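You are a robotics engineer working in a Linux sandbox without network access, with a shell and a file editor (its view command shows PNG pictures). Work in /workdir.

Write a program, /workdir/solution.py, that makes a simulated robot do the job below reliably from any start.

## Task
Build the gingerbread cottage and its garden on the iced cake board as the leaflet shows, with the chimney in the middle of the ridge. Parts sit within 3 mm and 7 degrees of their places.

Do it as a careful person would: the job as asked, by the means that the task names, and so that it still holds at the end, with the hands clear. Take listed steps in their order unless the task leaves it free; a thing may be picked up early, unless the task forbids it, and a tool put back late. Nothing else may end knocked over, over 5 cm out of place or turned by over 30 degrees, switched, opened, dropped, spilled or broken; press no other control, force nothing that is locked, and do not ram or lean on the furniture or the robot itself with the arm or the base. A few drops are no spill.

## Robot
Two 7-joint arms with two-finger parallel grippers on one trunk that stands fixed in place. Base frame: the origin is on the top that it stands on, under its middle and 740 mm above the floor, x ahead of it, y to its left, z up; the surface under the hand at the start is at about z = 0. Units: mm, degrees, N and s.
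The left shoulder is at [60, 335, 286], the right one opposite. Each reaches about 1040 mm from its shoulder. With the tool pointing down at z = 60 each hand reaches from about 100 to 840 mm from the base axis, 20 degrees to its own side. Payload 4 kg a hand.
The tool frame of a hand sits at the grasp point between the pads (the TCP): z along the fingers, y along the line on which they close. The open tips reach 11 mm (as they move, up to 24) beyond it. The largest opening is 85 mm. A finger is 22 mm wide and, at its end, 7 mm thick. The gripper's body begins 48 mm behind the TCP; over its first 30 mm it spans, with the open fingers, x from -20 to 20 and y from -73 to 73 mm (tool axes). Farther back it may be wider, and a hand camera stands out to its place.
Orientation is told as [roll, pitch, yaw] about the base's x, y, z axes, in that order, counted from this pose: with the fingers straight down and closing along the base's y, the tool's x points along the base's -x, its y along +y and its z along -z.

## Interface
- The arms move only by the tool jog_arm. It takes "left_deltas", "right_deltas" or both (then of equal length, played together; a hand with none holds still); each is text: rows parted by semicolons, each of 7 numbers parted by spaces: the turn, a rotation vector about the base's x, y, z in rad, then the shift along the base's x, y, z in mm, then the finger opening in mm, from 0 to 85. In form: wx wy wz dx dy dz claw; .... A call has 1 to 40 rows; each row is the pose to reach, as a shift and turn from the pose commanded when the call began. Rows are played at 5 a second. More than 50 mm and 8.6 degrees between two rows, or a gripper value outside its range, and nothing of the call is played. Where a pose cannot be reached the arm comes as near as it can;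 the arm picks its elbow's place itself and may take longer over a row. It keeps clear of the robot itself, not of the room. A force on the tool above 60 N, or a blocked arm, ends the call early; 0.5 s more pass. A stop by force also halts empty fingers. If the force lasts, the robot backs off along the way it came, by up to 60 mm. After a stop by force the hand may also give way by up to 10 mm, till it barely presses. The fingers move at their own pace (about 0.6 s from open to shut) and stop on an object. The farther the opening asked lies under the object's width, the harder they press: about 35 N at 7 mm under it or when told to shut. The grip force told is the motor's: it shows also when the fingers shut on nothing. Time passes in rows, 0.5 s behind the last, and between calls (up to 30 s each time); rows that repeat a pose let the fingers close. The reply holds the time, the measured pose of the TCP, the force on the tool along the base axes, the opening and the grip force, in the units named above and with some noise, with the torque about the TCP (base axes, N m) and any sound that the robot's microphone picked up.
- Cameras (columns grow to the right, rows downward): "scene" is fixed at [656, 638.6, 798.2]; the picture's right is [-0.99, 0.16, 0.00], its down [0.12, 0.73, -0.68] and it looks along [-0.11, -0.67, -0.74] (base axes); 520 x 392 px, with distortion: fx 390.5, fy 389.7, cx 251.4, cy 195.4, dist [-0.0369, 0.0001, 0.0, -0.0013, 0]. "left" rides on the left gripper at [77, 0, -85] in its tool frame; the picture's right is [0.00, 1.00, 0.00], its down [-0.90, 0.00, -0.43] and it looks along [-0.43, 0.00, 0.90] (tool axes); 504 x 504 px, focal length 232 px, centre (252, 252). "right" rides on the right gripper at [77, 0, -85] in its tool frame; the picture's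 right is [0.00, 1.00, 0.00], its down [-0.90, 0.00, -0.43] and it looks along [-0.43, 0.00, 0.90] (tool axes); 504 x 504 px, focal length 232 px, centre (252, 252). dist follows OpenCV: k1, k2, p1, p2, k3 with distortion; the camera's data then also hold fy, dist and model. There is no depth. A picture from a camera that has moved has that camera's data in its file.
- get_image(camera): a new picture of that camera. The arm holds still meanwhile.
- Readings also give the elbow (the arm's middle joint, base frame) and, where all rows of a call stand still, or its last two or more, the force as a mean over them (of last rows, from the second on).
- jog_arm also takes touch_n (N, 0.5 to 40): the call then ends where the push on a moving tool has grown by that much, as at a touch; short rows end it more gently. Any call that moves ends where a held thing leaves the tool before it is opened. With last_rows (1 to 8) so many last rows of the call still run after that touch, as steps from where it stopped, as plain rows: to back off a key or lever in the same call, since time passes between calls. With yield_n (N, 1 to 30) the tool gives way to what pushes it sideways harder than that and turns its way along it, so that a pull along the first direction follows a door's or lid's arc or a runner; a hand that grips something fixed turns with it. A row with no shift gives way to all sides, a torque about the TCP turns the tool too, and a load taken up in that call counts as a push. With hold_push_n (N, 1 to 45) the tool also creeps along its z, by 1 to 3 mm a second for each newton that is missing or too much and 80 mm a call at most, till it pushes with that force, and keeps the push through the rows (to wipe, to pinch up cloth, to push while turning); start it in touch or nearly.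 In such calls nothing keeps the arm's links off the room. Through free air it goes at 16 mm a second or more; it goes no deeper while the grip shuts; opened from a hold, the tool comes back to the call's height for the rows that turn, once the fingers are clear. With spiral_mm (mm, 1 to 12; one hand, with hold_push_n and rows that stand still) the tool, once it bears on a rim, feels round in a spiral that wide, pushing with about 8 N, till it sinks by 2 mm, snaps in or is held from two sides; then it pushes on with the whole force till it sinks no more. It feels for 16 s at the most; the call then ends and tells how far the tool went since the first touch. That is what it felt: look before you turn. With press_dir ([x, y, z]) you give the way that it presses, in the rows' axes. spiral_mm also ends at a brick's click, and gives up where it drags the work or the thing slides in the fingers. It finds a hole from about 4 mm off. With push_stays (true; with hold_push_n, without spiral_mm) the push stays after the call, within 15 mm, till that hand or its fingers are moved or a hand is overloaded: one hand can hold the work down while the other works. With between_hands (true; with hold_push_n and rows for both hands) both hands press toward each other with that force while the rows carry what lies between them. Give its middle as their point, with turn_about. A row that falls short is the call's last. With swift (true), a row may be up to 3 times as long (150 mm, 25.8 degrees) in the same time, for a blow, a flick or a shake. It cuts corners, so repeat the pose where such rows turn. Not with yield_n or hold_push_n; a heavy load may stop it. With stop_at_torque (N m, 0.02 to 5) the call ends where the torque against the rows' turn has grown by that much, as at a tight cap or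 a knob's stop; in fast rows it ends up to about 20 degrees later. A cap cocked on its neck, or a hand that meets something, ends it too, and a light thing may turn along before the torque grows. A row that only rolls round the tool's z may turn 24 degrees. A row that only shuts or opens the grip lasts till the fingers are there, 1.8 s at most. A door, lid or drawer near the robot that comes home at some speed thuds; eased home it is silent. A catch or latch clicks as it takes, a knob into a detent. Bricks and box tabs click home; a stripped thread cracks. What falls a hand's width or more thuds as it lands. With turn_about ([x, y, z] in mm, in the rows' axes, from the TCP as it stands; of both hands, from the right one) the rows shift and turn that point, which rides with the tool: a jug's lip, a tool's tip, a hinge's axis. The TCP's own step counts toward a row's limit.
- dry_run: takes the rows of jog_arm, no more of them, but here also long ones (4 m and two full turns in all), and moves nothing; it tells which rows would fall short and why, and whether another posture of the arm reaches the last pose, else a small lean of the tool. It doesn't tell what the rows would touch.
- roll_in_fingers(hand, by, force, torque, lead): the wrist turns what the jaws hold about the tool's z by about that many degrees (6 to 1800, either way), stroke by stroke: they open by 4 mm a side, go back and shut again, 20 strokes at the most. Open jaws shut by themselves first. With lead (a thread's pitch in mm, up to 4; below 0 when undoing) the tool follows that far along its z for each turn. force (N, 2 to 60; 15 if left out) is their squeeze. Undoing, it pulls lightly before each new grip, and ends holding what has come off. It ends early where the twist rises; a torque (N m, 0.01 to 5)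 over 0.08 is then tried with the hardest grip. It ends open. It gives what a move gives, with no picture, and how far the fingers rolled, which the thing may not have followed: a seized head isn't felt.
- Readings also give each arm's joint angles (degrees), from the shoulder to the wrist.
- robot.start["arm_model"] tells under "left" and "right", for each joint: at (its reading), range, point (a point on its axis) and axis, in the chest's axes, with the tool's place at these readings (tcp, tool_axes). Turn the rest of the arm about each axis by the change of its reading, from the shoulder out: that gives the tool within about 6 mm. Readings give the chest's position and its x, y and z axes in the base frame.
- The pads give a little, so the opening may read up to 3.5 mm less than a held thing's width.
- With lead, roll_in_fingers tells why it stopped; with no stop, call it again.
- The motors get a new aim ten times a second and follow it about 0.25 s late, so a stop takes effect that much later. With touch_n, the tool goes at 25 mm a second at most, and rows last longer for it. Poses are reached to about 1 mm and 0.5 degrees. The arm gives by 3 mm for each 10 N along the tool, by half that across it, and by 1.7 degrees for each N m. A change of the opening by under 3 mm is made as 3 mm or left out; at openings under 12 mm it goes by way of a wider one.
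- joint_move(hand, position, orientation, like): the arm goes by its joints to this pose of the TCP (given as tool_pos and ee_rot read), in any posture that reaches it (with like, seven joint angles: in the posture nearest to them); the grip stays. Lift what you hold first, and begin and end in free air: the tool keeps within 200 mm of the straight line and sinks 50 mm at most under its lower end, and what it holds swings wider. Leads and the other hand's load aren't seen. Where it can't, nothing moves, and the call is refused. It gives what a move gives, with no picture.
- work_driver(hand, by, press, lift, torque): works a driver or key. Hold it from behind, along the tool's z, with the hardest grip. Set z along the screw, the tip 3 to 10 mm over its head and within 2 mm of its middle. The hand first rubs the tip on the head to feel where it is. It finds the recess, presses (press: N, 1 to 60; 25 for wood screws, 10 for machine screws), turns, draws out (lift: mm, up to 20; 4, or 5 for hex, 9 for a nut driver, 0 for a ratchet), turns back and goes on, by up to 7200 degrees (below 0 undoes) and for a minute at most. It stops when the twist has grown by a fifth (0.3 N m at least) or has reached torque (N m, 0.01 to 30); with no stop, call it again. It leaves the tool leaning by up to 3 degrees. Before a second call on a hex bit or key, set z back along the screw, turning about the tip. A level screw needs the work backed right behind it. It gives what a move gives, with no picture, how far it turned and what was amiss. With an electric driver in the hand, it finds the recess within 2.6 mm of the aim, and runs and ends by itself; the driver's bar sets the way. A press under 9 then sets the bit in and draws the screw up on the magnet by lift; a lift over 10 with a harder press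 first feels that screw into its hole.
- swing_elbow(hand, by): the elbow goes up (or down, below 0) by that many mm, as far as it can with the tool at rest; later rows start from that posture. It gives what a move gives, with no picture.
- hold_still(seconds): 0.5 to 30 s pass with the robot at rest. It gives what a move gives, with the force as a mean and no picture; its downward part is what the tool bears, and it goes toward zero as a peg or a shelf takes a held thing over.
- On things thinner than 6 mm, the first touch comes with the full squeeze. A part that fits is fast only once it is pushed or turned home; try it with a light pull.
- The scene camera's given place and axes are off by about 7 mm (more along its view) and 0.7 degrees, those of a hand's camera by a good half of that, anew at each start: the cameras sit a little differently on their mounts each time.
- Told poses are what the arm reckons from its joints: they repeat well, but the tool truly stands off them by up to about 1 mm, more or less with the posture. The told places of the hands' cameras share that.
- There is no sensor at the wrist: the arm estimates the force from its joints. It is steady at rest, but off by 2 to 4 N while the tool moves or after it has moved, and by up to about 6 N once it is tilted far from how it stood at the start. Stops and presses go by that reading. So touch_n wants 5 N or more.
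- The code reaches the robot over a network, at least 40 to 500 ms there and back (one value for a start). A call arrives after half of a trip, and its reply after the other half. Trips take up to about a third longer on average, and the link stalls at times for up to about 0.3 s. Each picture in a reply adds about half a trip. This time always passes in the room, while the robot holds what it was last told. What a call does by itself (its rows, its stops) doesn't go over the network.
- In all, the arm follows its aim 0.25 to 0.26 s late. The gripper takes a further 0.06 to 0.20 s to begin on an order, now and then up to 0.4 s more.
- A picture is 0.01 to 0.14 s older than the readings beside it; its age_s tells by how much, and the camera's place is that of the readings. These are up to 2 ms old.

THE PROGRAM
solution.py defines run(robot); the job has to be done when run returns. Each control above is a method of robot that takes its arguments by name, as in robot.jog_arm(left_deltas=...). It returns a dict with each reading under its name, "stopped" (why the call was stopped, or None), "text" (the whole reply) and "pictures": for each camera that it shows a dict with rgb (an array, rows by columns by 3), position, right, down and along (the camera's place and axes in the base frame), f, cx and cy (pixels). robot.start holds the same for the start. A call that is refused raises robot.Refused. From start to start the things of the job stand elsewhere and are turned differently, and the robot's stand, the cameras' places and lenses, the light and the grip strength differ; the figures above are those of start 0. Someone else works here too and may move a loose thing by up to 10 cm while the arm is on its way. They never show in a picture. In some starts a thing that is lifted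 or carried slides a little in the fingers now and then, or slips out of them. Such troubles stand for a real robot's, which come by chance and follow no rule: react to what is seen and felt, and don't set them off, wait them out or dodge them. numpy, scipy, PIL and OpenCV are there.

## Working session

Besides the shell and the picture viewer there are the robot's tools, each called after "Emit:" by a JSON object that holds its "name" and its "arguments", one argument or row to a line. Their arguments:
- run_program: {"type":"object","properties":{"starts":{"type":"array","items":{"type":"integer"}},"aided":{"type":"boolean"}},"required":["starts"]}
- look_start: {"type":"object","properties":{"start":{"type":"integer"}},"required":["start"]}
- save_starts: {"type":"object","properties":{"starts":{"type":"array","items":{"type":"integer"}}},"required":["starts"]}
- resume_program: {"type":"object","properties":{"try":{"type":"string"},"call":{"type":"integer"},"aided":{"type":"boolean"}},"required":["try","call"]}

Start 0 reads:
t: 0.0
left_tool_pos: [437.7, 140.7, 321.3]
left_ee_rot: [0.0, 0.0, 0.0]
left_force: [0.0, 0.0, 0.0]
left_wrist_torque: [0.0, 0.0, 0.0]
left_finger_gap: 85.1
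left_grasp_force: 0.0
left_joint angles: [-2.4, 20.5, -41.4, 84.2, 13.5, 80.5, 140.5]
left_elbow: [203.0, 343.1, 682.0]
right_tool_pos: [414.9, -198.9, 357.3]
right_ee_rot: [0.0, -0.1, -0.1]
right_force: [0.0, 0.0, 0.0]
right_wrist_torque: [0.0, 0.0, 0.0]
right_finger_gap: 85.1
right_grasp_force: 0.1
right_joint angles: [-26.8, 18.4, -64.3, 86.0, 16.6, 85.9, 142.4]
right_elbow: [169.2, -395.0, 687.0]
chest position: [0.1, -0.0, 285.8]
chest axes: [[1.0, 0.0, 0.0], [0.0, 1.0, 0.0], [0.0, 0.0, 1.0]]
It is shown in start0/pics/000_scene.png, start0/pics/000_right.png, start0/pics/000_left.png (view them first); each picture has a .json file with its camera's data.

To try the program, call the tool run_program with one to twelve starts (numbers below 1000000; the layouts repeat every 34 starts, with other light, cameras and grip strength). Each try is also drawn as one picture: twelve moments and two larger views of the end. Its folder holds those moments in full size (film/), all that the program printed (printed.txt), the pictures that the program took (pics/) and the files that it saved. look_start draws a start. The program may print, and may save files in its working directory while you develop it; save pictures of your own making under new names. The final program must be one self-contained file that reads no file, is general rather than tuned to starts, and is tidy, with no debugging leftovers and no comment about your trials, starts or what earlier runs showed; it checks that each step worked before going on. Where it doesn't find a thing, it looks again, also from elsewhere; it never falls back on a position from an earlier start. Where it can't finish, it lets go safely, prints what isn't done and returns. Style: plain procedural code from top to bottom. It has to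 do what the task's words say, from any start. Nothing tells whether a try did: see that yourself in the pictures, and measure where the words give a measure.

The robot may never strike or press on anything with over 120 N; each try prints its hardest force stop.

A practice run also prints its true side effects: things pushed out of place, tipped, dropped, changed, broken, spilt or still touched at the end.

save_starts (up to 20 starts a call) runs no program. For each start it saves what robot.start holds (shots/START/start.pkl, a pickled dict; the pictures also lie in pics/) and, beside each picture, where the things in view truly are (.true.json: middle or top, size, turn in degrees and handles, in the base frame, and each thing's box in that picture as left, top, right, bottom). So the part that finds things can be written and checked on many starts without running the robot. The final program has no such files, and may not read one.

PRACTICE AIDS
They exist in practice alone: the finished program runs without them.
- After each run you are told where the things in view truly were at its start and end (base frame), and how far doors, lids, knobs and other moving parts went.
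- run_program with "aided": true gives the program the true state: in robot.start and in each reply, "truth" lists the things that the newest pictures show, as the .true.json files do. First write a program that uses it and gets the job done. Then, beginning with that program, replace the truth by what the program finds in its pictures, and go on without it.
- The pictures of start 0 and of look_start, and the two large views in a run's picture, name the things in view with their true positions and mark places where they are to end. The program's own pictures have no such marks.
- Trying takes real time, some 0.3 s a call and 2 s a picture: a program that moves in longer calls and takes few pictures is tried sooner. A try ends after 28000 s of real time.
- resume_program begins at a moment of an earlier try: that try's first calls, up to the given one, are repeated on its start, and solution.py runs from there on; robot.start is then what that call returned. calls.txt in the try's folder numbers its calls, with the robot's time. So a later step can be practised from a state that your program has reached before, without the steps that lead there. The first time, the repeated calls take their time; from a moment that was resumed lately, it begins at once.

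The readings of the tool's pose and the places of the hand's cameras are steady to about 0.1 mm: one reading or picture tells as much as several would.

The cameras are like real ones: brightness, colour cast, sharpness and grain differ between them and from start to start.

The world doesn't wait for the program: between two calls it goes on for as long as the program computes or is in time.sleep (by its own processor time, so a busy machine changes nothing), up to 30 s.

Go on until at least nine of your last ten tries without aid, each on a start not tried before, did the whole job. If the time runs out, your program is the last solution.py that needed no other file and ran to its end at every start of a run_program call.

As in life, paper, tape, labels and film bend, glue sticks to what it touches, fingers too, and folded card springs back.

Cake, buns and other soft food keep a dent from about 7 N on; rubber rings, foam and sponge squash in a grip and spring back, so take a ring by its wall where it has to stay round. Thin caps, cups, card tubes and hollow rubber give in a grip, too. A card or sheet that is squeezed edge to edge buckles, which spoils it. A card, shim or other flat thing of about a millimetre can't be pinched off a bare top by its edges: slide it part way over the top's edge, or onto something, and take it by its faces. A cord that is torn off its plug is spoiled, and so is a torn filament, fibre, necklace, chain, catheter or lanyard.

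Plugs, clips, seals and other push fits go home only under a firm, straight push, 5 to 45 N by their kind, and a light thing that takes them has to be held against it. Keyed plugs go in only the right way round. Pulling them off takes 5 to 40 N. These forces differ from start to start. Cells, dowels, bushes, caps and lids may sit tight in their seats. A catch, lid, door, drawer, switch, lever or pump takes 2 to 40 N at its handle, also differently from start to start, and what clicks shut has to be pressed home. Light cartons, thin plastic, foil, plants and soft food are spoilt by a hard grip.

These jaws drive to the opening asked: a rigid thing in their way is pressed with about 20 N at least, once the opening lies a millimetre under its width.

```bash
cd /workdir; ls -laR . | head -50; cat start0/pics/*.json; nproc; free -g; python3 -c "import cv2, scipy, numpy; print(cv2.__version__, scipy.__version__, numpy.__version__)"
```

```text
.:
total 16
drwxr-xr-x  4 agent agent 4096 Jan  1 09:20 .
drwxr-xr-x 22 root  root  4096 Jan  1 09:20 ..
drwxr-xr-x  2 agent agent 4096 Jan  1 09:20 pics
drwxr-xr-x  3 agent agent 4096 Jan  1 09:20 start0

./pics:
total 8
drwxr-xr-x 2 agent agent 4096 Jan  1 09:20 .
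drwxr-xr-x 4 agent agent 4096 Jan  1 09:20 ..

./start0:
total 12
drwxr-xr-x 3 agent agent 4096 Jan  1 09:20 .
drwxr-xr-x 4 agent agent 4096 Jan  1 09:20 ..
drwxr-xr-x 2 agent agent 4096 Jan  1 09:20 pics

./start0/pics:
total 1108
drwxr-xr-x 2 agent agent   4096 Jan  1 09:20 .
drwxr-xr-x 3 agent agent   4096 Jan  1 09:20 ..
-rw-r--r-- 1 agent agent    192 Jan  1  1970 000_left.json
-rw-r--r-- 1 agent agent 367066 Jan  1  1970 000_left.png
-rw-r--r-- 1 agent agent    189 Jan  1  1970 000_right.json
-rw-r--r-- 1 agent agent 406597 Jan  1  1970 000_right.png
-rw-r--r-- 1 agent agent    271 Jan  1  1970 000_scene.json
-rw-r--r-- 1 agent agent 335325 Jan  1  1970 000_scene.png
{"position": [361.1, 139.9, 405.4], "right": [-0.0018, 1.0, 0.0004], "down": [0.9036, 0.0014, 0.4283], "along": [0.4283, 0.0011, -0.9036], "f": 231.9, "cx": 252.0, "cy": 252.0, "age_s": 0.029}{"position": [337.2, -198.9, 441.8], "right": [0.0004, 1.0, 0.0015], "down": [0.9024, -0.001, 0.431], "along": [0.431, 0.0012, -0.9024], "f": 231.9, "cx": 252.0, "cy": 252.0, "age_s": 0.04}{"position": [656.0, 638.6, 798.2], "right": [-0.9876, 0.1571, 0.0], "down": [0.1159, 0.7281, -0.6756], "along": [-0.1062, -0.6672, -0.7373], "f": 390.5, "cx": 251.4, "cy": 195.4, "fy": 389.7, "dist": [-0.0369, 0.0001, 0.0, -0.0013, 0], "model": "radial", "age_s": 0.036}2
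               total        used        free      shared  buff/cache   available
Mem:               3           0           3           0           0           3
Swap:              0           0           0
4.12.0 1.16.1 2.3.5
```

View /workdir/start0/pics/000_scene.png

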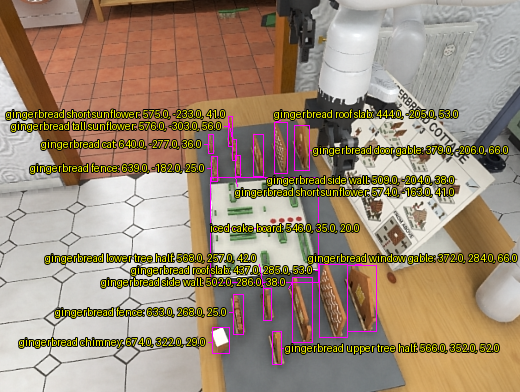

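View /workdir/start0/pics/000_right.png

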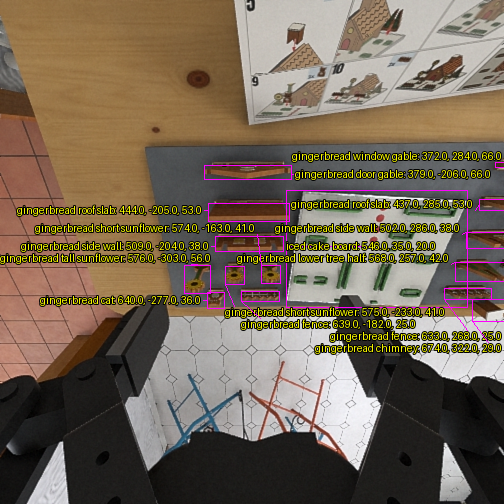

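View /workdir/start0/pics/000_left.png

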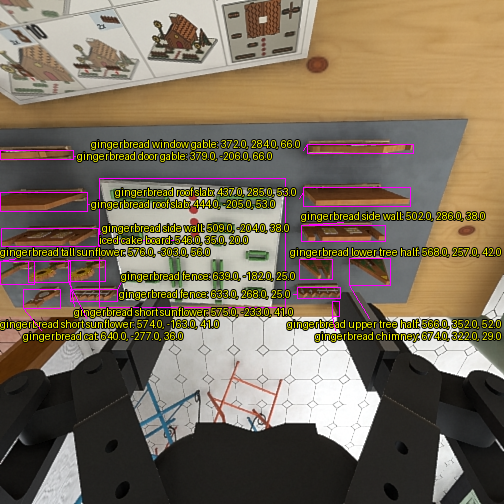

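Emit:
{"name": "save_starts", "arguments": {
  "starts": [0,1,2,3,4,5,6,7,8,9,10,11,12,13,14,15,16,17,18,19]
}}

```text
shots/0: start.pkl, pics/000_scene.true.json, pics/000_right.true.json, pics/000_left.true.json
shots/1: start.pkl, pics/000_scene.true.json, pics/000_right.true.json, pics/000_left.true.json
shots/2: start.pkl, pics/000_scene.true.json, pics/000_right.true.json, pics/000_left.true.json
shots/3: start.pkl, pics/000_scene.true.json, pics/000_right.true.json, pics/000_left.true.json
shots/4: start.pkl, pics/000_scene.true.json, pics/000_right.true.json, pics/000_left.true.json
shots/5: start.pkl, pics/000_scene.true.json, pics/000_right.true.json, pics/000_left.true.json
shots/6: start.pkl, pics/000_scene.true.json, pics/000_right.true.json, pics/000_left.true.json
shots/7: start.pkl, pics/000_scene.true.json, pics/000_right.true.json, pics/000_left.true.json
shots/8: start.pkl, pics/000_scene.true.json, pics/000_right.true.json, pics/000_left.true.json
shots/9: start.pkl, pics/000_scene.true.json, pics/000_right.true.json, pics/000_left.true.json
shots/10: start.pkl, pics/000_scene.true.json, pics/000_right.true.json, pics/000_left.true.json
shots/11: start.pkl, pics/000_scene.true.json, pics/000_right.true.json, pics/000_left.true.json
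shots/12: start.pkl, pics/000_scene.true.json, pics/000_right.true.json, pics/000_left.true.json
shots/13: start.pkl, pics/000_scene.true.json, pics/000_right.true.json, pics/000_left.true.json
shots/14: start.pkl, pics/000_scene.true.json, pics/000_right.true.json, pics/000_left.true.json
shots/15: start.pkl, pics/000_scene.true.json, pics/000_right.true.json, pics/000_left.true.json
shots/16: start.pkl, pics/000_scene.true.json, pics/000_right.true.json, pics/000_left.true.json
shots/17: start.pkl, pics/000_scene.true.json, pics/000_right.true.json, pics/000_left.true.json
shots/18: start.pkl, pics/000_scene.true.json, pics/000_right.true.json, pics/000_left.true.json
shots/19: start.pkl, pics/000_scene.true.json, pics/000_right.true.json, pics/000_left.true.json
```

Emit:
{"name": "look_start", "arguments": {
  "start": 1
}}

```text
t: 0.0
left_tool_pos: [543.4, 14.9, 290.0]
left_ee_rot: [0.0, 0.0, 0.0]
left_force: [0.0, 0.0, 0.0]
left_wrist_torque: [0.0, 0.0, 0.0]
left_finger_gap: 85.2
left_grasp_force: 0.1
left_joint angles: [25.7, 39.8, -16.9, 53.6, 10.7, 87.8, 140.7]
left_elbow: [303.9, 219.1, 610.0]
right_tool_pos: [462.7, -358.7, 308.0]
right_ee_rot: [0.0, -0.1, 0.1]
right_force: [0.0, 0.0, 0.0]
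right_wrist_torque: [0.0, 0.0, 0.0]
right_finger_gap: 85.2
right_grasp_force: 0.1
right_joint angles: [46.7, 24.8, 75.3, 92.3, -24.3, 81.6, -149.0]
right_elbow: [191.9, -204.1, 665.1]
chest position: [-0.1, 0.1, 285.8]
chest axes: [[1.0, -0.0002, 0.0], [0.0002, 1.0, 0.0], [0.0, 0.0, 1.0]]
pictures: runs/002_start1/pics/000_scene.png, runs/002_start1/pics/000_right.png, runs/002_start1/pics/000_left.png
```

```bash
cd /workdir; ls -R shots/0; python3 -c "
import json,pickle
for c in ['scene']:
    d=json.load(open(f'shots/0/pics/000_{c}.true.json'))
    print(type(d))
    if isinstance(d,dict):
        for k,v in d.items():
            if isinstance(v,list):
                print(k)
                for x in v: print('  ',x)
            else: print(k,v)
    else:
        for x in d: print(x)
s=pickle.load(open('shots/0/start.pkl','rb'))
for k,v in s.items():
    if k=='pictures':
        for c in v: print(c,{a:(b if a!='rgb' else b.shape) for a,b in v[c].items()})
    else: print(k,v)
"
```

```text
shots/0:
pics
start.pkl

shots/0/pics:
000_left.json
000_left.png
000_left.true.json
000_right.json
000_right.png
000_right.true.json
000_scene.json
000_scene.png
000_scene.true.json
<class 'dict'>
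time_s 0.0
things
   {'name': 'iced cake board', 'centre': [546.0, 35.0, 20.0], 'size': [300.0, 240.0, 22.0], 'yaw': -93.0, 'tilt': 0, 'foot_top_z': [9.0, 31.0], 'box': [210, 177, 318, 282]}
   {'name': 'gingerbread side wall', 'centre': [509.0, -204.0, 38.0], 'size': [120.0, 7.0, 58.0], 'yaw': 91.0, 'tilt': 0, 'foot_top_z': [9.0, 67.0], 'box': [253, 134, 263, 176]}
   {'name': 'gingerbread side wall', 'centre': [502.0, 286.0, 38.0], 'size': [120.0, 7.0, 58.0], 'yaw': 91.0, 'tilt': 0, 'foot_top_z': [9.0, 67.0], 'box': [292, 277, 312, 342]}
   {'name': 'gingerbread door gable', 'centre': [379.0, -206.0, 66.0], 'size': [132.0, 7.0, 114.0], 'yaw': 91.0, 'tilt': 0, 'foot_top_z': [9.0, 123.0], 'box': [294, 125, 309, 170]}
   {'name': 'gingerbread window gable', 'centre': [372.0, 284.0, 66.0], 'size': [132.0, 7.0, 114.0], 'yaw': 91.0, 'tilt': 0, 'foot_top_z': [9.0, 123.0], 'box': [347, 265, 376, 331]}
   {'name': 'gingerbread roof slab', 'centre': [444.0, -205.0, 53.0], 'size': [124.0, 7.0, 88.0], 'yaw': 91.0, 'tilt': 0, 'foot_top_z': [9.0, 97.0], 'box': [274, 122, 287, 173]}
   {'name': 'gingerbread roof slab', 'centre': [437.0, 285.0, 53.0], 'size': [124.0, 7.0, 88.0], 'yaw': 91.0, 'tilt': 0, 'foot_top_z': [9.0, 97.0], 'box': [319, 264, 347, 337]}
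   {'name': 'gingerbread lower tree half', 'centre': [568.0, 257.0, 42.0], 'size': [58.0, 7.0, 66.0], 'yaw': 91.0, 'tilt': 0, 'foot_top_z': [9.0, 75.0], 'box': [263, 288, 271, 320]}
   {'name': 'gingerbread upper tree half', 'centre': [566.0, 352.0, 52.0], 'size': [58.0, 7.0, 86.0], 'yaw': 91.0, 'tilt': 0, 'foot_top_z': [9.0, 95.0], 'box': [272, 331, 281, 364]}
   {'name': 'gingerbread tall sunflower', 'centre': [576.0, -303.0, 56.0], 'size': [36.0, 7.0, 93.0], 'yaw': 91.0, 'tilt': 0, 'foot_top_z': [9.0, 102.0], 'box': [228, 116, 232, 146]}
   {'name': 'gingerbread short sunflower', 'centre': [575.0, -233.0, 41.0], 'size': [36.0, 7.0, 64.0], 'yaw': 91.0, 'tilt': 0, 'foot_top_z': [9.0, 73.0], 'box': [232, 139, 236, 160]}
   {'name': 'gingerbread short sunflower', 'centre': [574.0, -163.0, 41.0], 'size': [36.0, 7.0, 64.0], 'yaw': 91.0, 'tilt': 0, 'foot_top_z': [9.0, 73.0], 'box': [235, 155, 240, 176]}
   {'name': 'gingerbread cat', 'centre': [640.0, -277.0, 36.0], 'size': [34.0, 7.0, 53.0], 'yaw': 91.0, 'tilt': 0, 'foot_top_z': [9.0, 62.0], 'box': [208, 134, 213, 153]}
   {'name': 'gingerbread fence', 'centre': [639.0, -182.0, 25.0], 'size': [80.0, 7.0, 32.0], 'yaw': 91.0, 'tilt': 0, 'foot_top_z': [9.0, 41.0], 'box': [211, 156, 217, 181]}
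   {'name': 'gingerbread fence', 'centre': [633.0, 268.0, 25.0], 'size': [80.0, 7.0, 32.0], 'yaw': 91.0, 'tilt': 0, 'foot_top_z': [9.0, 41.0], 'box': [233, 294, 243, 334]}
   {'name': 'gingerbread chimney', 'centre': [674.0, 322.0, 29.0], 'size': [32.0, 24.0, 40.0], 'yaw': -75.0, 'tilt': 0, 'foot_top_z': [9.0, 49.0], 'box': [212, 327, 229, 353]}
stopped None
text t: 0.0
left_tool_pos: [437.7, 140.7, 321.3]
left_ee_rot: [0.0, 0.0, 0.0]
left_force: [0.0, 0.0, 0.0]
left_wrist_torque: [0.0, 0.0, 0.0]
left_finger_gap: 85.1
left_grasp_force: 0.0
left_joint angles: [-2.4, 20.5, -41.4, 84.2, 13.5, 80.5, 140.5]
left_elbow: [203.0, 343.1, 682.0]
right_tool_pos: [414.9, -198.9, 357.3]
right_ee_rot: [0.0, -0.1, -0.1]
right_force: [0.0, 0.0, 0.0]
right_wrist_torque: [0.0, 0.0, 0.0]
right_finger_gap: 85.1
right_grasp_force: 0.1
right_joint angles: [-26.8, 18.4, -64.3, 86.0, 16.6, 85.9, 142.4]
right_elbow: [169.2, -395.0, 687.0]
chest position: [0.1, -0.0, 285.8]
chest axes: [[1.0, 0.0, 0.0], [0.0, 1.0, 0.0], [0.0, 0.0, 1.0]]
t 0.0
left_tool_pos [437.7, 140.7, 321.3]
left_ee_rot [0.0, 0.0, 0.0]
left_force [0.0, 0.0, 0.0]
left_wrist_torque [0.0, 0.0, 0.0]
left_finger_gap 85.1
left_grasp_force 0.0
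left_joint angles [-2.4, 20.5, -41.4, 84.2, 13.5, 80.5, 140.5]
left_elbow [203.0, 343.1, 682.0]
right_tool_pos [414.9, -198.9, 357.3]
right_ee_rot [0.0, -0.1, -0.1]
right_force [0.0, 0.0, 0.0]
right_wrist_torque [0.0, 0.0, 0.0]
right_finger_gap 85.1
right_grasp_force 0.1
right_joint angles [-26.8, 18.4, -64.3, 86.0, 16.6, 85.9, 142.4]
right_elbow [169.2, -395.0, 687.0]
chest position [0.1, -0.0, 285.8]
chest axes [[1.0, 0.0, 0.0], [0.0, 1.0, 0.0], [0.0, 0.0, 1.0]]
scene {'position': array([656. , 638.6, 798.2]), 'right': array([-0.9876,  0.1571,  0.    ]), 'down': array([ 0.1159,  0.7281, -0.6756]), 'along': array([-0.1062, -0.6672, -0.7373]), 'f': 390.5, 'cx': 251.4, 'cy': 195.4, 'fy': 389.7, 'dist': array([-0.0369,  0.0001,  0.    , -0.0013,  0.    ]), 'model': 'radial', 'age_s': 0.036, 'rgb': (392, 520, 3)}
right {'position': array([ 337.2, -198.9,  441.8]), 'right': array([4.0e-04, 1.0e+00, 1.5e-03]), 'down': array([ 0.9024, -0.001 ,  0.431 ]), 'along': array([ 0.431 ,  0.0012, -0.9024]), 'f': 231.9, 'cx': 252.0, 'cy': 252.0, 'age_s': 0.04, 'rgb': (504, 504, 3)}
left {'position': array([361.1, 139.9, 405.4]), 'right': array([-1.8e-03,  1.0e+00,  4.0e-04]), 'down': array([0.9036, 0.0014, 0.4283]), 'along': array([ 0.4283,  0.0011, -0.9036]), 'f': 231.9, 'cx': 252.0, 'cy': 252.0, 'age_s': 0.029, 'rgb': (504, 504, 3)}
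arm_model {'left': {'at': [-2.42, 20.45, -41.41, 84.19, 13.52, 80.47, 140.53], 'range': [[-175.0, 175.0], [-126.0, 126.0], [-175.0, 175.0], [2.0, 145.0], [-175.0, 175.0], [-117.0, 117.0], [-175.0, 175.0]], 'point': [[60.0, 330.0, -128.3], [59.8, 335.4, 0.0], [132.9, 344.8, 197.2], [202.6, 343.0, 395.7], [357.6, 207.5, 362.6], [438.2, 141.0, 345.1], [438.0, 140.8, 177.6]], 'axis': [[0.0, 0.0, -1.0], [-0.0422, 0.9991, 0.0], [0.3491, 0.0147, 0.937], [0.5876, 0.7755, -0.2311], [0.7616, -0.6265, -0.1659], [0.6352, 0.7723, -0.0006], [-0.0005, -0.0003, -1.0]], 'slides': [False, False, False, False, False, False, False], 'tcp': [437.9, 140.8, 35.6], 'tool_axes': [[-1.0, -0.0006, 0.0005], [-0.0006, 1.0, -0.0003], [-0.0005, -0.0003, -1.0]]}, 'right': {'at': [-26.76, 18.35, -64.27, 85.99, 16.55, 85.88, 142.4], 'range': [[-175.0, 175.0], [-126.0, 126.0], [-175.0, 175.0], [2.0, 145.0], [-175.0, 175.0], [-117.0, 117.0], [-175.0, 175.0]], 'point': [[60.0, -330.0, -128.3], [57.6, -334.8, 0.0], [113.9, -370.3, 199.7], [169.4, -395.2, 401.2], [330.7, -263.7, 388.4], [414.4, -199.2, 381.0], [414.6, -198.9, 213.6]], 'axis': [[0.0, 0.0, 1.0], [0.4502, 0.8929, 0.0], [-0.2811, 0.1418, -0.9491], [-0.568, 0.7726, 0.2836], [-0.7913, -0.6074, 0.0699], [-0.6089, 0.7932, -0.0006], [-0.0019, -0.0007, 1.0]], 'slides': [False, False, False, False, False, False, False], 'tcp': [414.9, -198.8, 71.5], 'tool_axes': [[-1.0, 0.0015, -0.0019], [0.0015, 1.0, 0.0007], [0.0019, 0.0007, -1.0]]}}
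```

```bash
cd /workdir; mkdir -p tmp; python3 -c "
import pickle,cv2,numpy as np
ims=[]
for i in range(12):
    s=pickle.load(open(f'shots/{i}/start.pkl','rb'))
    ims.append(cv2.resize(s['pictures']['scene']['rgb'],(520,392)))
m=np.vstack([np.hstack(ims[r*3:r*3+3]) for r in range(4)])
cv2.imwrite('tmp/m.png',m[...,::-1])
s=pickle.load(open(f'shots/0/start.pkl','rb'))
cv2.imwrite('tmp/s.png',cv2.resize(s['pictures']['scene']['rgb'],None,fx=3,fy=3,interpolation=cv2.INTER_CUBIC)[...,::-1])
"
```

```text
(no output)
```

View /workdir/tmp/m.png

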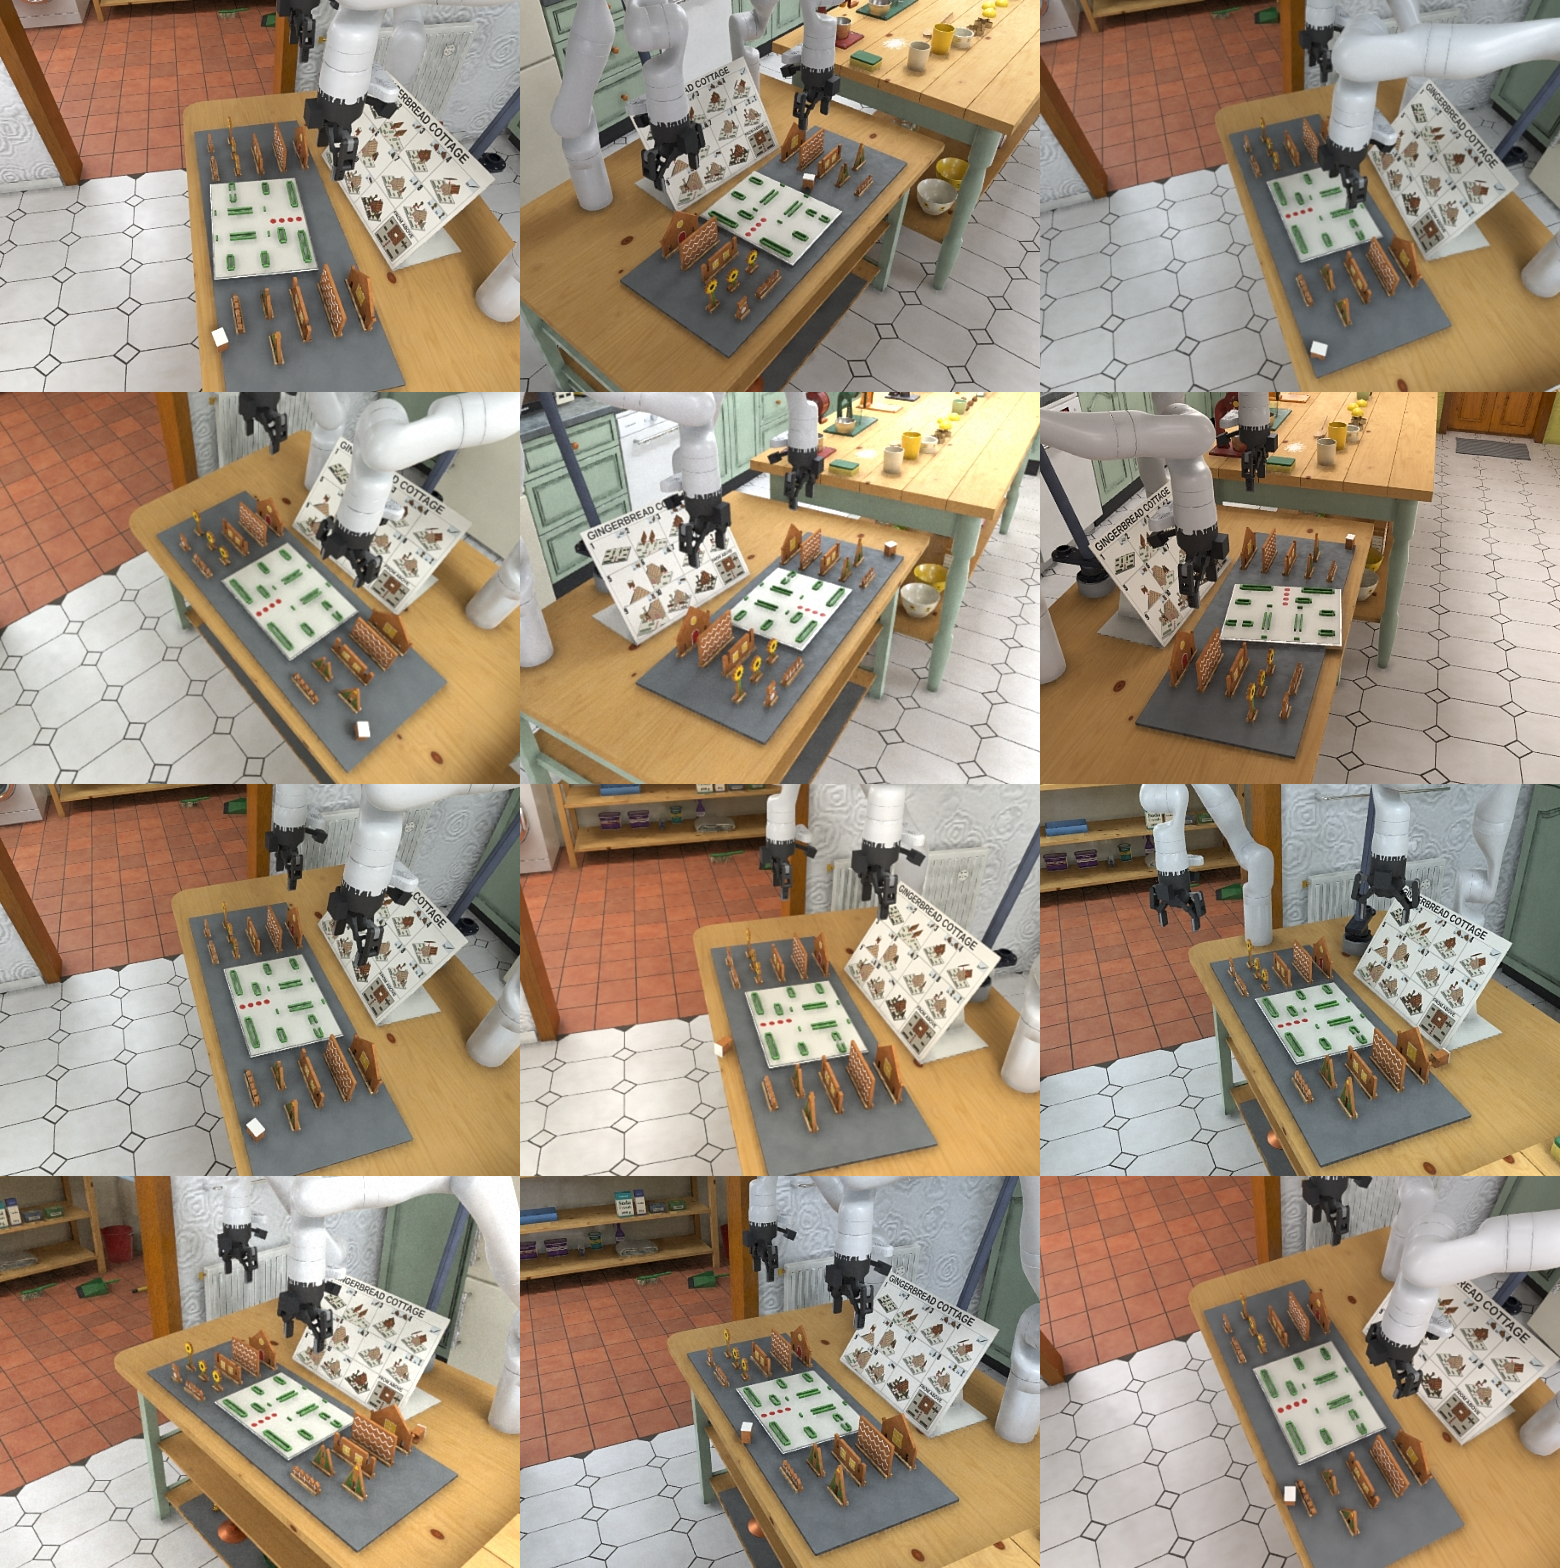

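View /workdir/tmp/s.png

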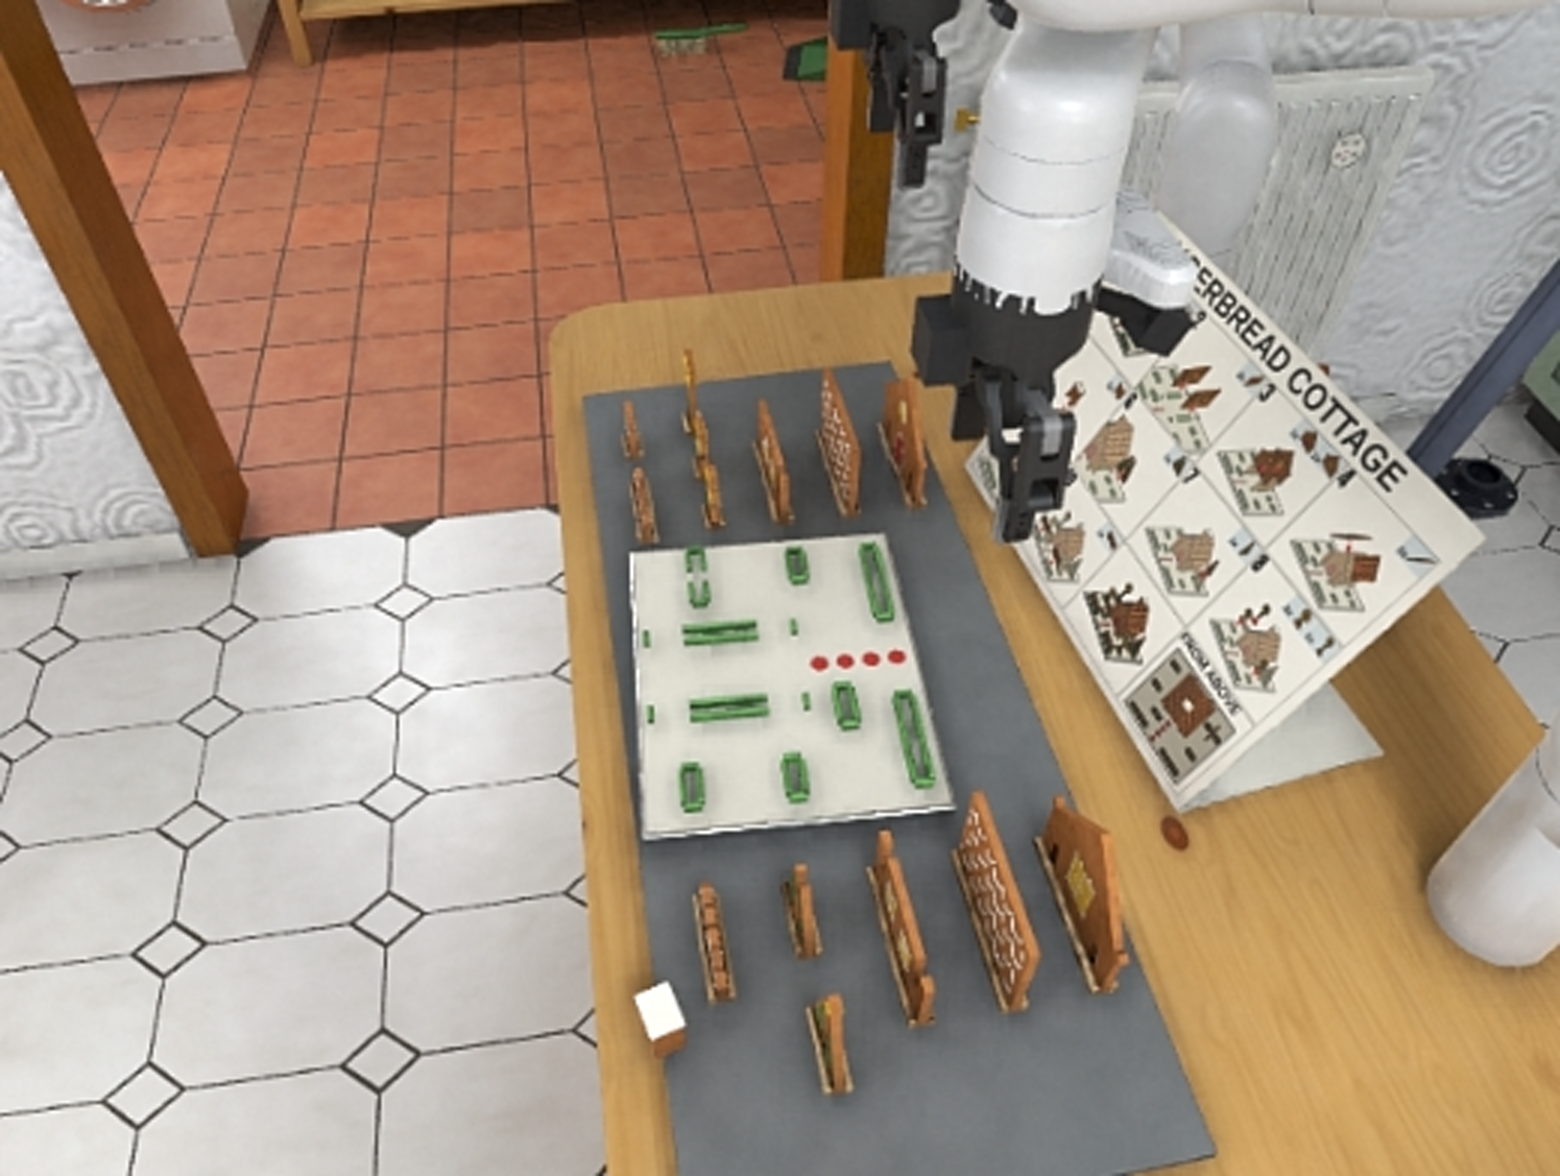

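Emit:
{"name": "save_starts", "arguments": {
  "starts": [20,21,22,23,24,25,26,27,28,29,30,31,32,33]
}}

```text
shots/20: start.pkl, pics/000_scene.true.json, pics/000_right.true.json, pics/000_left.true.json
shots/21: start.pkl, pics/000_scene.true.json, pics/000_right.true.json, pics/000_left.true.json
shots/22: start.pkl, pics/000_scene.true.json, pics/000_right.true.json, pics/000_left.true.json
shots/23: start.pkl, pics/000_scene.true.json, pics/000_right.true.json, pics/000_left.true.json
shots/24: start.pkl, pics/000_scene.true.json, pics/000_right.true.json, pics/000_left.true.json
shots/25: start.pkl, pics/000_scene.true.json, pics/000_right.true.json, pics/000_left.true.json
shots/26: start.pkl, pics/000_scene.true.json, pics/000_right.true.json, pics/000_left.true.json
shots/27: start.pkl, pics/000_scene.true.json, pics/000_right.true.json, pics/000_left.true.json
shots/28: start.pkl, pics/000_scene.true.json, pics/000_right.true.json, pics/000_left.true.json
shots/29: start.pkl, pics/000_scene.true.json, pics/000_right.true.json, pics/000_left.true.json
shots/30: start.pkl, pics/000_scene.true.json, pics/000_right.true.json, pics/000_left.true.json
start 31: the simulator could not run this start; take another
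shots/32: start.pkl, pics/000_scene.true.json, pics/000_right.true.json, pics/000_left.true.json
shots/33: start.pkl, pics/000_scene.true.json, pics/000_right.true.json, pics/000_left.true.json
```

```bash
cd /workdir; python3 -c "
import json,pickle,numpy as np
for i in range(34):
    T={}
    for c in ['scene','left','right']:
        d=json.load(open(f'shots/{i}/pics/000_{c}.true.json'))
        for t in d['things']:
            T[(t['name'],tuple(t['centre']))]=t
    b=[t for t in T.values() if 'board' in t['name']]
    ch=[t for t in T.values() if 'chimney' in t['name']]
    dg=[t for t in T.values() if 'door gable' in t['name']]
    wg=[t for t in T.values() if 'window gable' in t['name']]
    s=pickle.load(open(f'shots/{i}/start.pkl','rb'))
    f=lambda l:[(t['centre'],t['yaw']) for t in l]
    print(i,len(T),'B',f(b),'C',f(ch),'D',f(dg),'W',f(wg),s['chest position'][2])
"
```

```text
0 16 B [([546.0, 35.0, 20.0], -93.0)] C [([674.0, 322.0, 29.0], -75.0)] D [([379.0, -206.0, 66.0], 91.0)] W [([372.0, 284.0, 66.0], 91.0)] 285.8
1 16 B [([494.0, -87.0, 20.0], 2.0)] C [([502.0, 75.0, 29.0], -156.0)] D [([379.0, -308.0, 66.0], 91.0)] W [([371.0, 182.0, 66.0], 91.0)] 285.8
2 16 B [([507.0, -63.0, 20.0], 91.0)] C [([660.0, 314.0, 29.0], 145.0)] D [([384.0, -309.0, 66.0], 91.0)] W [([379.0, 181.0, 66.0], 91.0)] 285.8
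3 16 B [([454.0, -34.0, 20.0], 89.0)] C [([564.0, 339.0, 29.0], 51.0)] D [([323.0, -276.0, 66.0], 89.0)] W [([334.0, 214.0, 66.0], 89.0)] 285.7
4 16 B [([509.0, 137.0, 20.0], 90.0)] C [([646.0, 542.0, 29.0], 63.0)] D [([383.0, -108.0, 66.0], 90.0)] W [([384.0, 382.0, 66.0], 90.0)] 285.8
5 16 B [([549.0, -3.0, 20.0], -170.0)] C [([662.0, 393.0, 29.0], 83.0)] D [([375.0, -250.0, 66.0], 90.0)] W [([375.0, 240.0, 66.0], 90.0)] 285.8
6 16 B [([505.0, 47.0, 20.0], 89.0)] C [([666.0, 367.0, 29.0], 113.0)] D [([375.0, -196.0, 66.0], 89.0)] W [([385.0, 294.0, 66.0], 89.0)] 285.9
7 16 B [([496.0, 35.0, 20.0], 90.0)] C [([704.0, 84.0, 16.0], 40.0)] D [([371.0, -210.0, 66.0], 90.0)] W [([371.0, 280.0, 66.0], 90.0)] 285.9
8 16 B [([456.0, 21.0, 20.0], 44.0)] C [([498.0, 338.0, 16.0], 139.0)] D [([192.0, -57.0, 66.0], 44.0)] W [([548.0, 281.0, 66.0], 44.0)] 285.7
9 16 B [([494.0, -56.0, 20.0], 90.0)] C [([297.0, 221.0, 16.0], 10.0)] D [([368.0, -301.0, 66.0], 90.0)] W [([370.0, 189.0, 66.0], 90.0)] 285.7
10 16 B [([507.0, 37.0, 20.0], 90.0)] C [([676.0, 91.0, 29.0], -122.0)] D [([381.0, -207.0, 66.0], 90.0)] W [([383.0, 283.0, 66.0], 90.0)] 285.8
11 16 B [([518.0, -2.0, 20.0], 89.0)] C [([688.0, 206.0, 29.0], -116.0)] D [([389.0, -245.0, 66.0], 89.0)] W [([396.0, 245.0, 66.0], 89.0)] 285.8
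12 16 B [([502.0, 19.0, 20.0], 91.0)] C [([653.0, 154.0, 29.0], 130.0)] D [([382.0, -228.0, 66.0], 91.0)] W [([372.0, 262.0, 66.0], 91.0)] 285.7
13 16 B [([455.0, -8.0, 20.0], 92.0)] C [([653.0, 322.0, 16.0], 139.0)] D [([337.0, -256.0, 66.0], 92.0)] W [([322.0, 234.0, 66.0], 92.0)] 285.8
14 16 B [([516.0, 36.0, 20.0], 91.0)] C [([677.0, 436.0, 29.0], -171.0)] D [([395.0, -211.0, 66.0], 91.0)] W [([388.0, 279.0, 66.0], 91.0)] 285.9
15 16 B [([548.0, 124.0, 20.0], -171.0)] C [([708.0, 342.0, 16.0], -139.0)] D [([387.0, -142.0, 66.0], 92.0)] W [([372.0, 347.0, 66.0], 92.0)] 285.8
16 16 B [([508.0, -24.0, 20.0], 10.0)] C [([686.0, 454.0, 16.0], -98.0)] D [([381.0, -259.0, 66.0], 90.0)] W [([381.0, 231.0, 66.0], 90.0)] 285.8
17 16 B [([497.0, 111.0, 20.0], 91.0)] C [([704.0, 289.0, 16.0], -148.0)] D [([375.0, -136.0, 66.0], 91.0)] W [([369.0, 354.0, 66.0], 91.0)] 285.9
18 16 B [([548.0, -28.0, 20.0], -2.0)] C [([680.0, 337.0, 29.0], -122.0)] D [([397.0, -287.0, 66.0], 91.0)] W [([391.0, 203.0, 66.0], 91.0)] 285.8
19 16 B [([500.0, -55.0, 20.0], 90.0)] C [([671.0, 297.0, 29.0], -122.0)] D [([375.0, -300.0, 66.0], 90.0)] W [([375.0, 190.0, 66.0], 90.0)] 285.8
20 16 B [([500.0, 45.0, 20.0], 90.0)] C [([707.0, 402.0, 16.0], 134.0)] D [([375.0, -200.0, 66.0], 90.0)] W [([375.0, 290.0, 66.0], 90.0)] 285.8
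21 16 B [([501.0, -82.0, 20.0], 89.0)] C [([670.0, 321.0, 29.0], -29.0)] D [([372.0, -325.0, 66.0], 89.0)] W [([380.0, 165.0, 66.0], 89.0)] 285.7
22 16 B [([526.0, -16.0, 20.0], -165.0)] C [([619.0, 387.0, 29.0], -45.0)] D [([379.0, -250.0, 66.0], 89.0)] W [([385.0, 240.0, 66.0], 89.0)] 285.7
23 16 B [([504.0, 21.0, 20.0], 89.0)] C [([651.0, 422.0, 29.0], -2.0)] D [([374.0, -222.0, 66.0], 89.0)] W [([384.0, 268.0, 66.0], 89.0)] 285.7
24 16 B [([509.0, -52.0, 20.0], 89.0)] C [([614.0, 396.0, 16.0], 118.0)] D [([379.0, -294.0, 66.0], 89.0)] W [([389.0, 196.0, 66.0], 89.0)] 285.8
25 16 B [([492.0, -67.0, 20.0], 90.0)] C [([649.0, -4.0, 29.0], -51.0)] D [([367.0, -312.0, 66.0], 90.0)] W [([368.0, 178.0, 66.0], 90.0)] 285.7
26 16 B [([510.0, 27.0, 20.0], 89.0)] C [([684.0, 157.0, 29.0], -55.0)] D [([379.0, -215.0, 66.0], 89.0)] W [([391.0, 275.0, 66.0], 89.0)] 285.9
27 16 B [([506.0, 16.0, 20.0], 90.0)] C [([668.0, 57.0, 29.0], -8.0)] D [([383.0, -229.0, 66.0], 90.0)] W [([379.0, 261.0, 66.0], 90.0)] 285.9
28 16 B [([538.0, -44.0, 20.0], -171.0)] C [([680.0, 394.0, 16.0], 80.0)] D [([378.0, -299.0, 66.0], 90.0)] W [([378.0, 191.0, 66.0], 90.0)] 285.7
29 16 B [([495.0, -16.0, 20.0], -49.0)] C [([641.0, 80.0, 29.0], 46.0)] D [([185.0, -67.0, 66.0], 46.0)] W [([527.0, 284.0, 66.0], 46.0)] 285.9
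30 16 B [([493.0, -57.0, 20.0], 90.0)] C [([708.0, 155.0, 15.0], 1.0)] D [([368.0, -302.0, 66.0], 90.0)] W [([368.0, 188.0, 66.0], 90.0)] 285.8Traceback (most recent call last):
  File "<string>", line 6, in <module>
    d=json.load(open(f'shots/{i}/pics/000_{c}.true.json'))
                ~~~~^^^^^^^^^^^^^^^^^^^^^^^^^^^^^^^^^^^^^
FileNotFoundError: [Errno 2] No such file or directory: 'shots/31/pics/000_scene.true.json'
```

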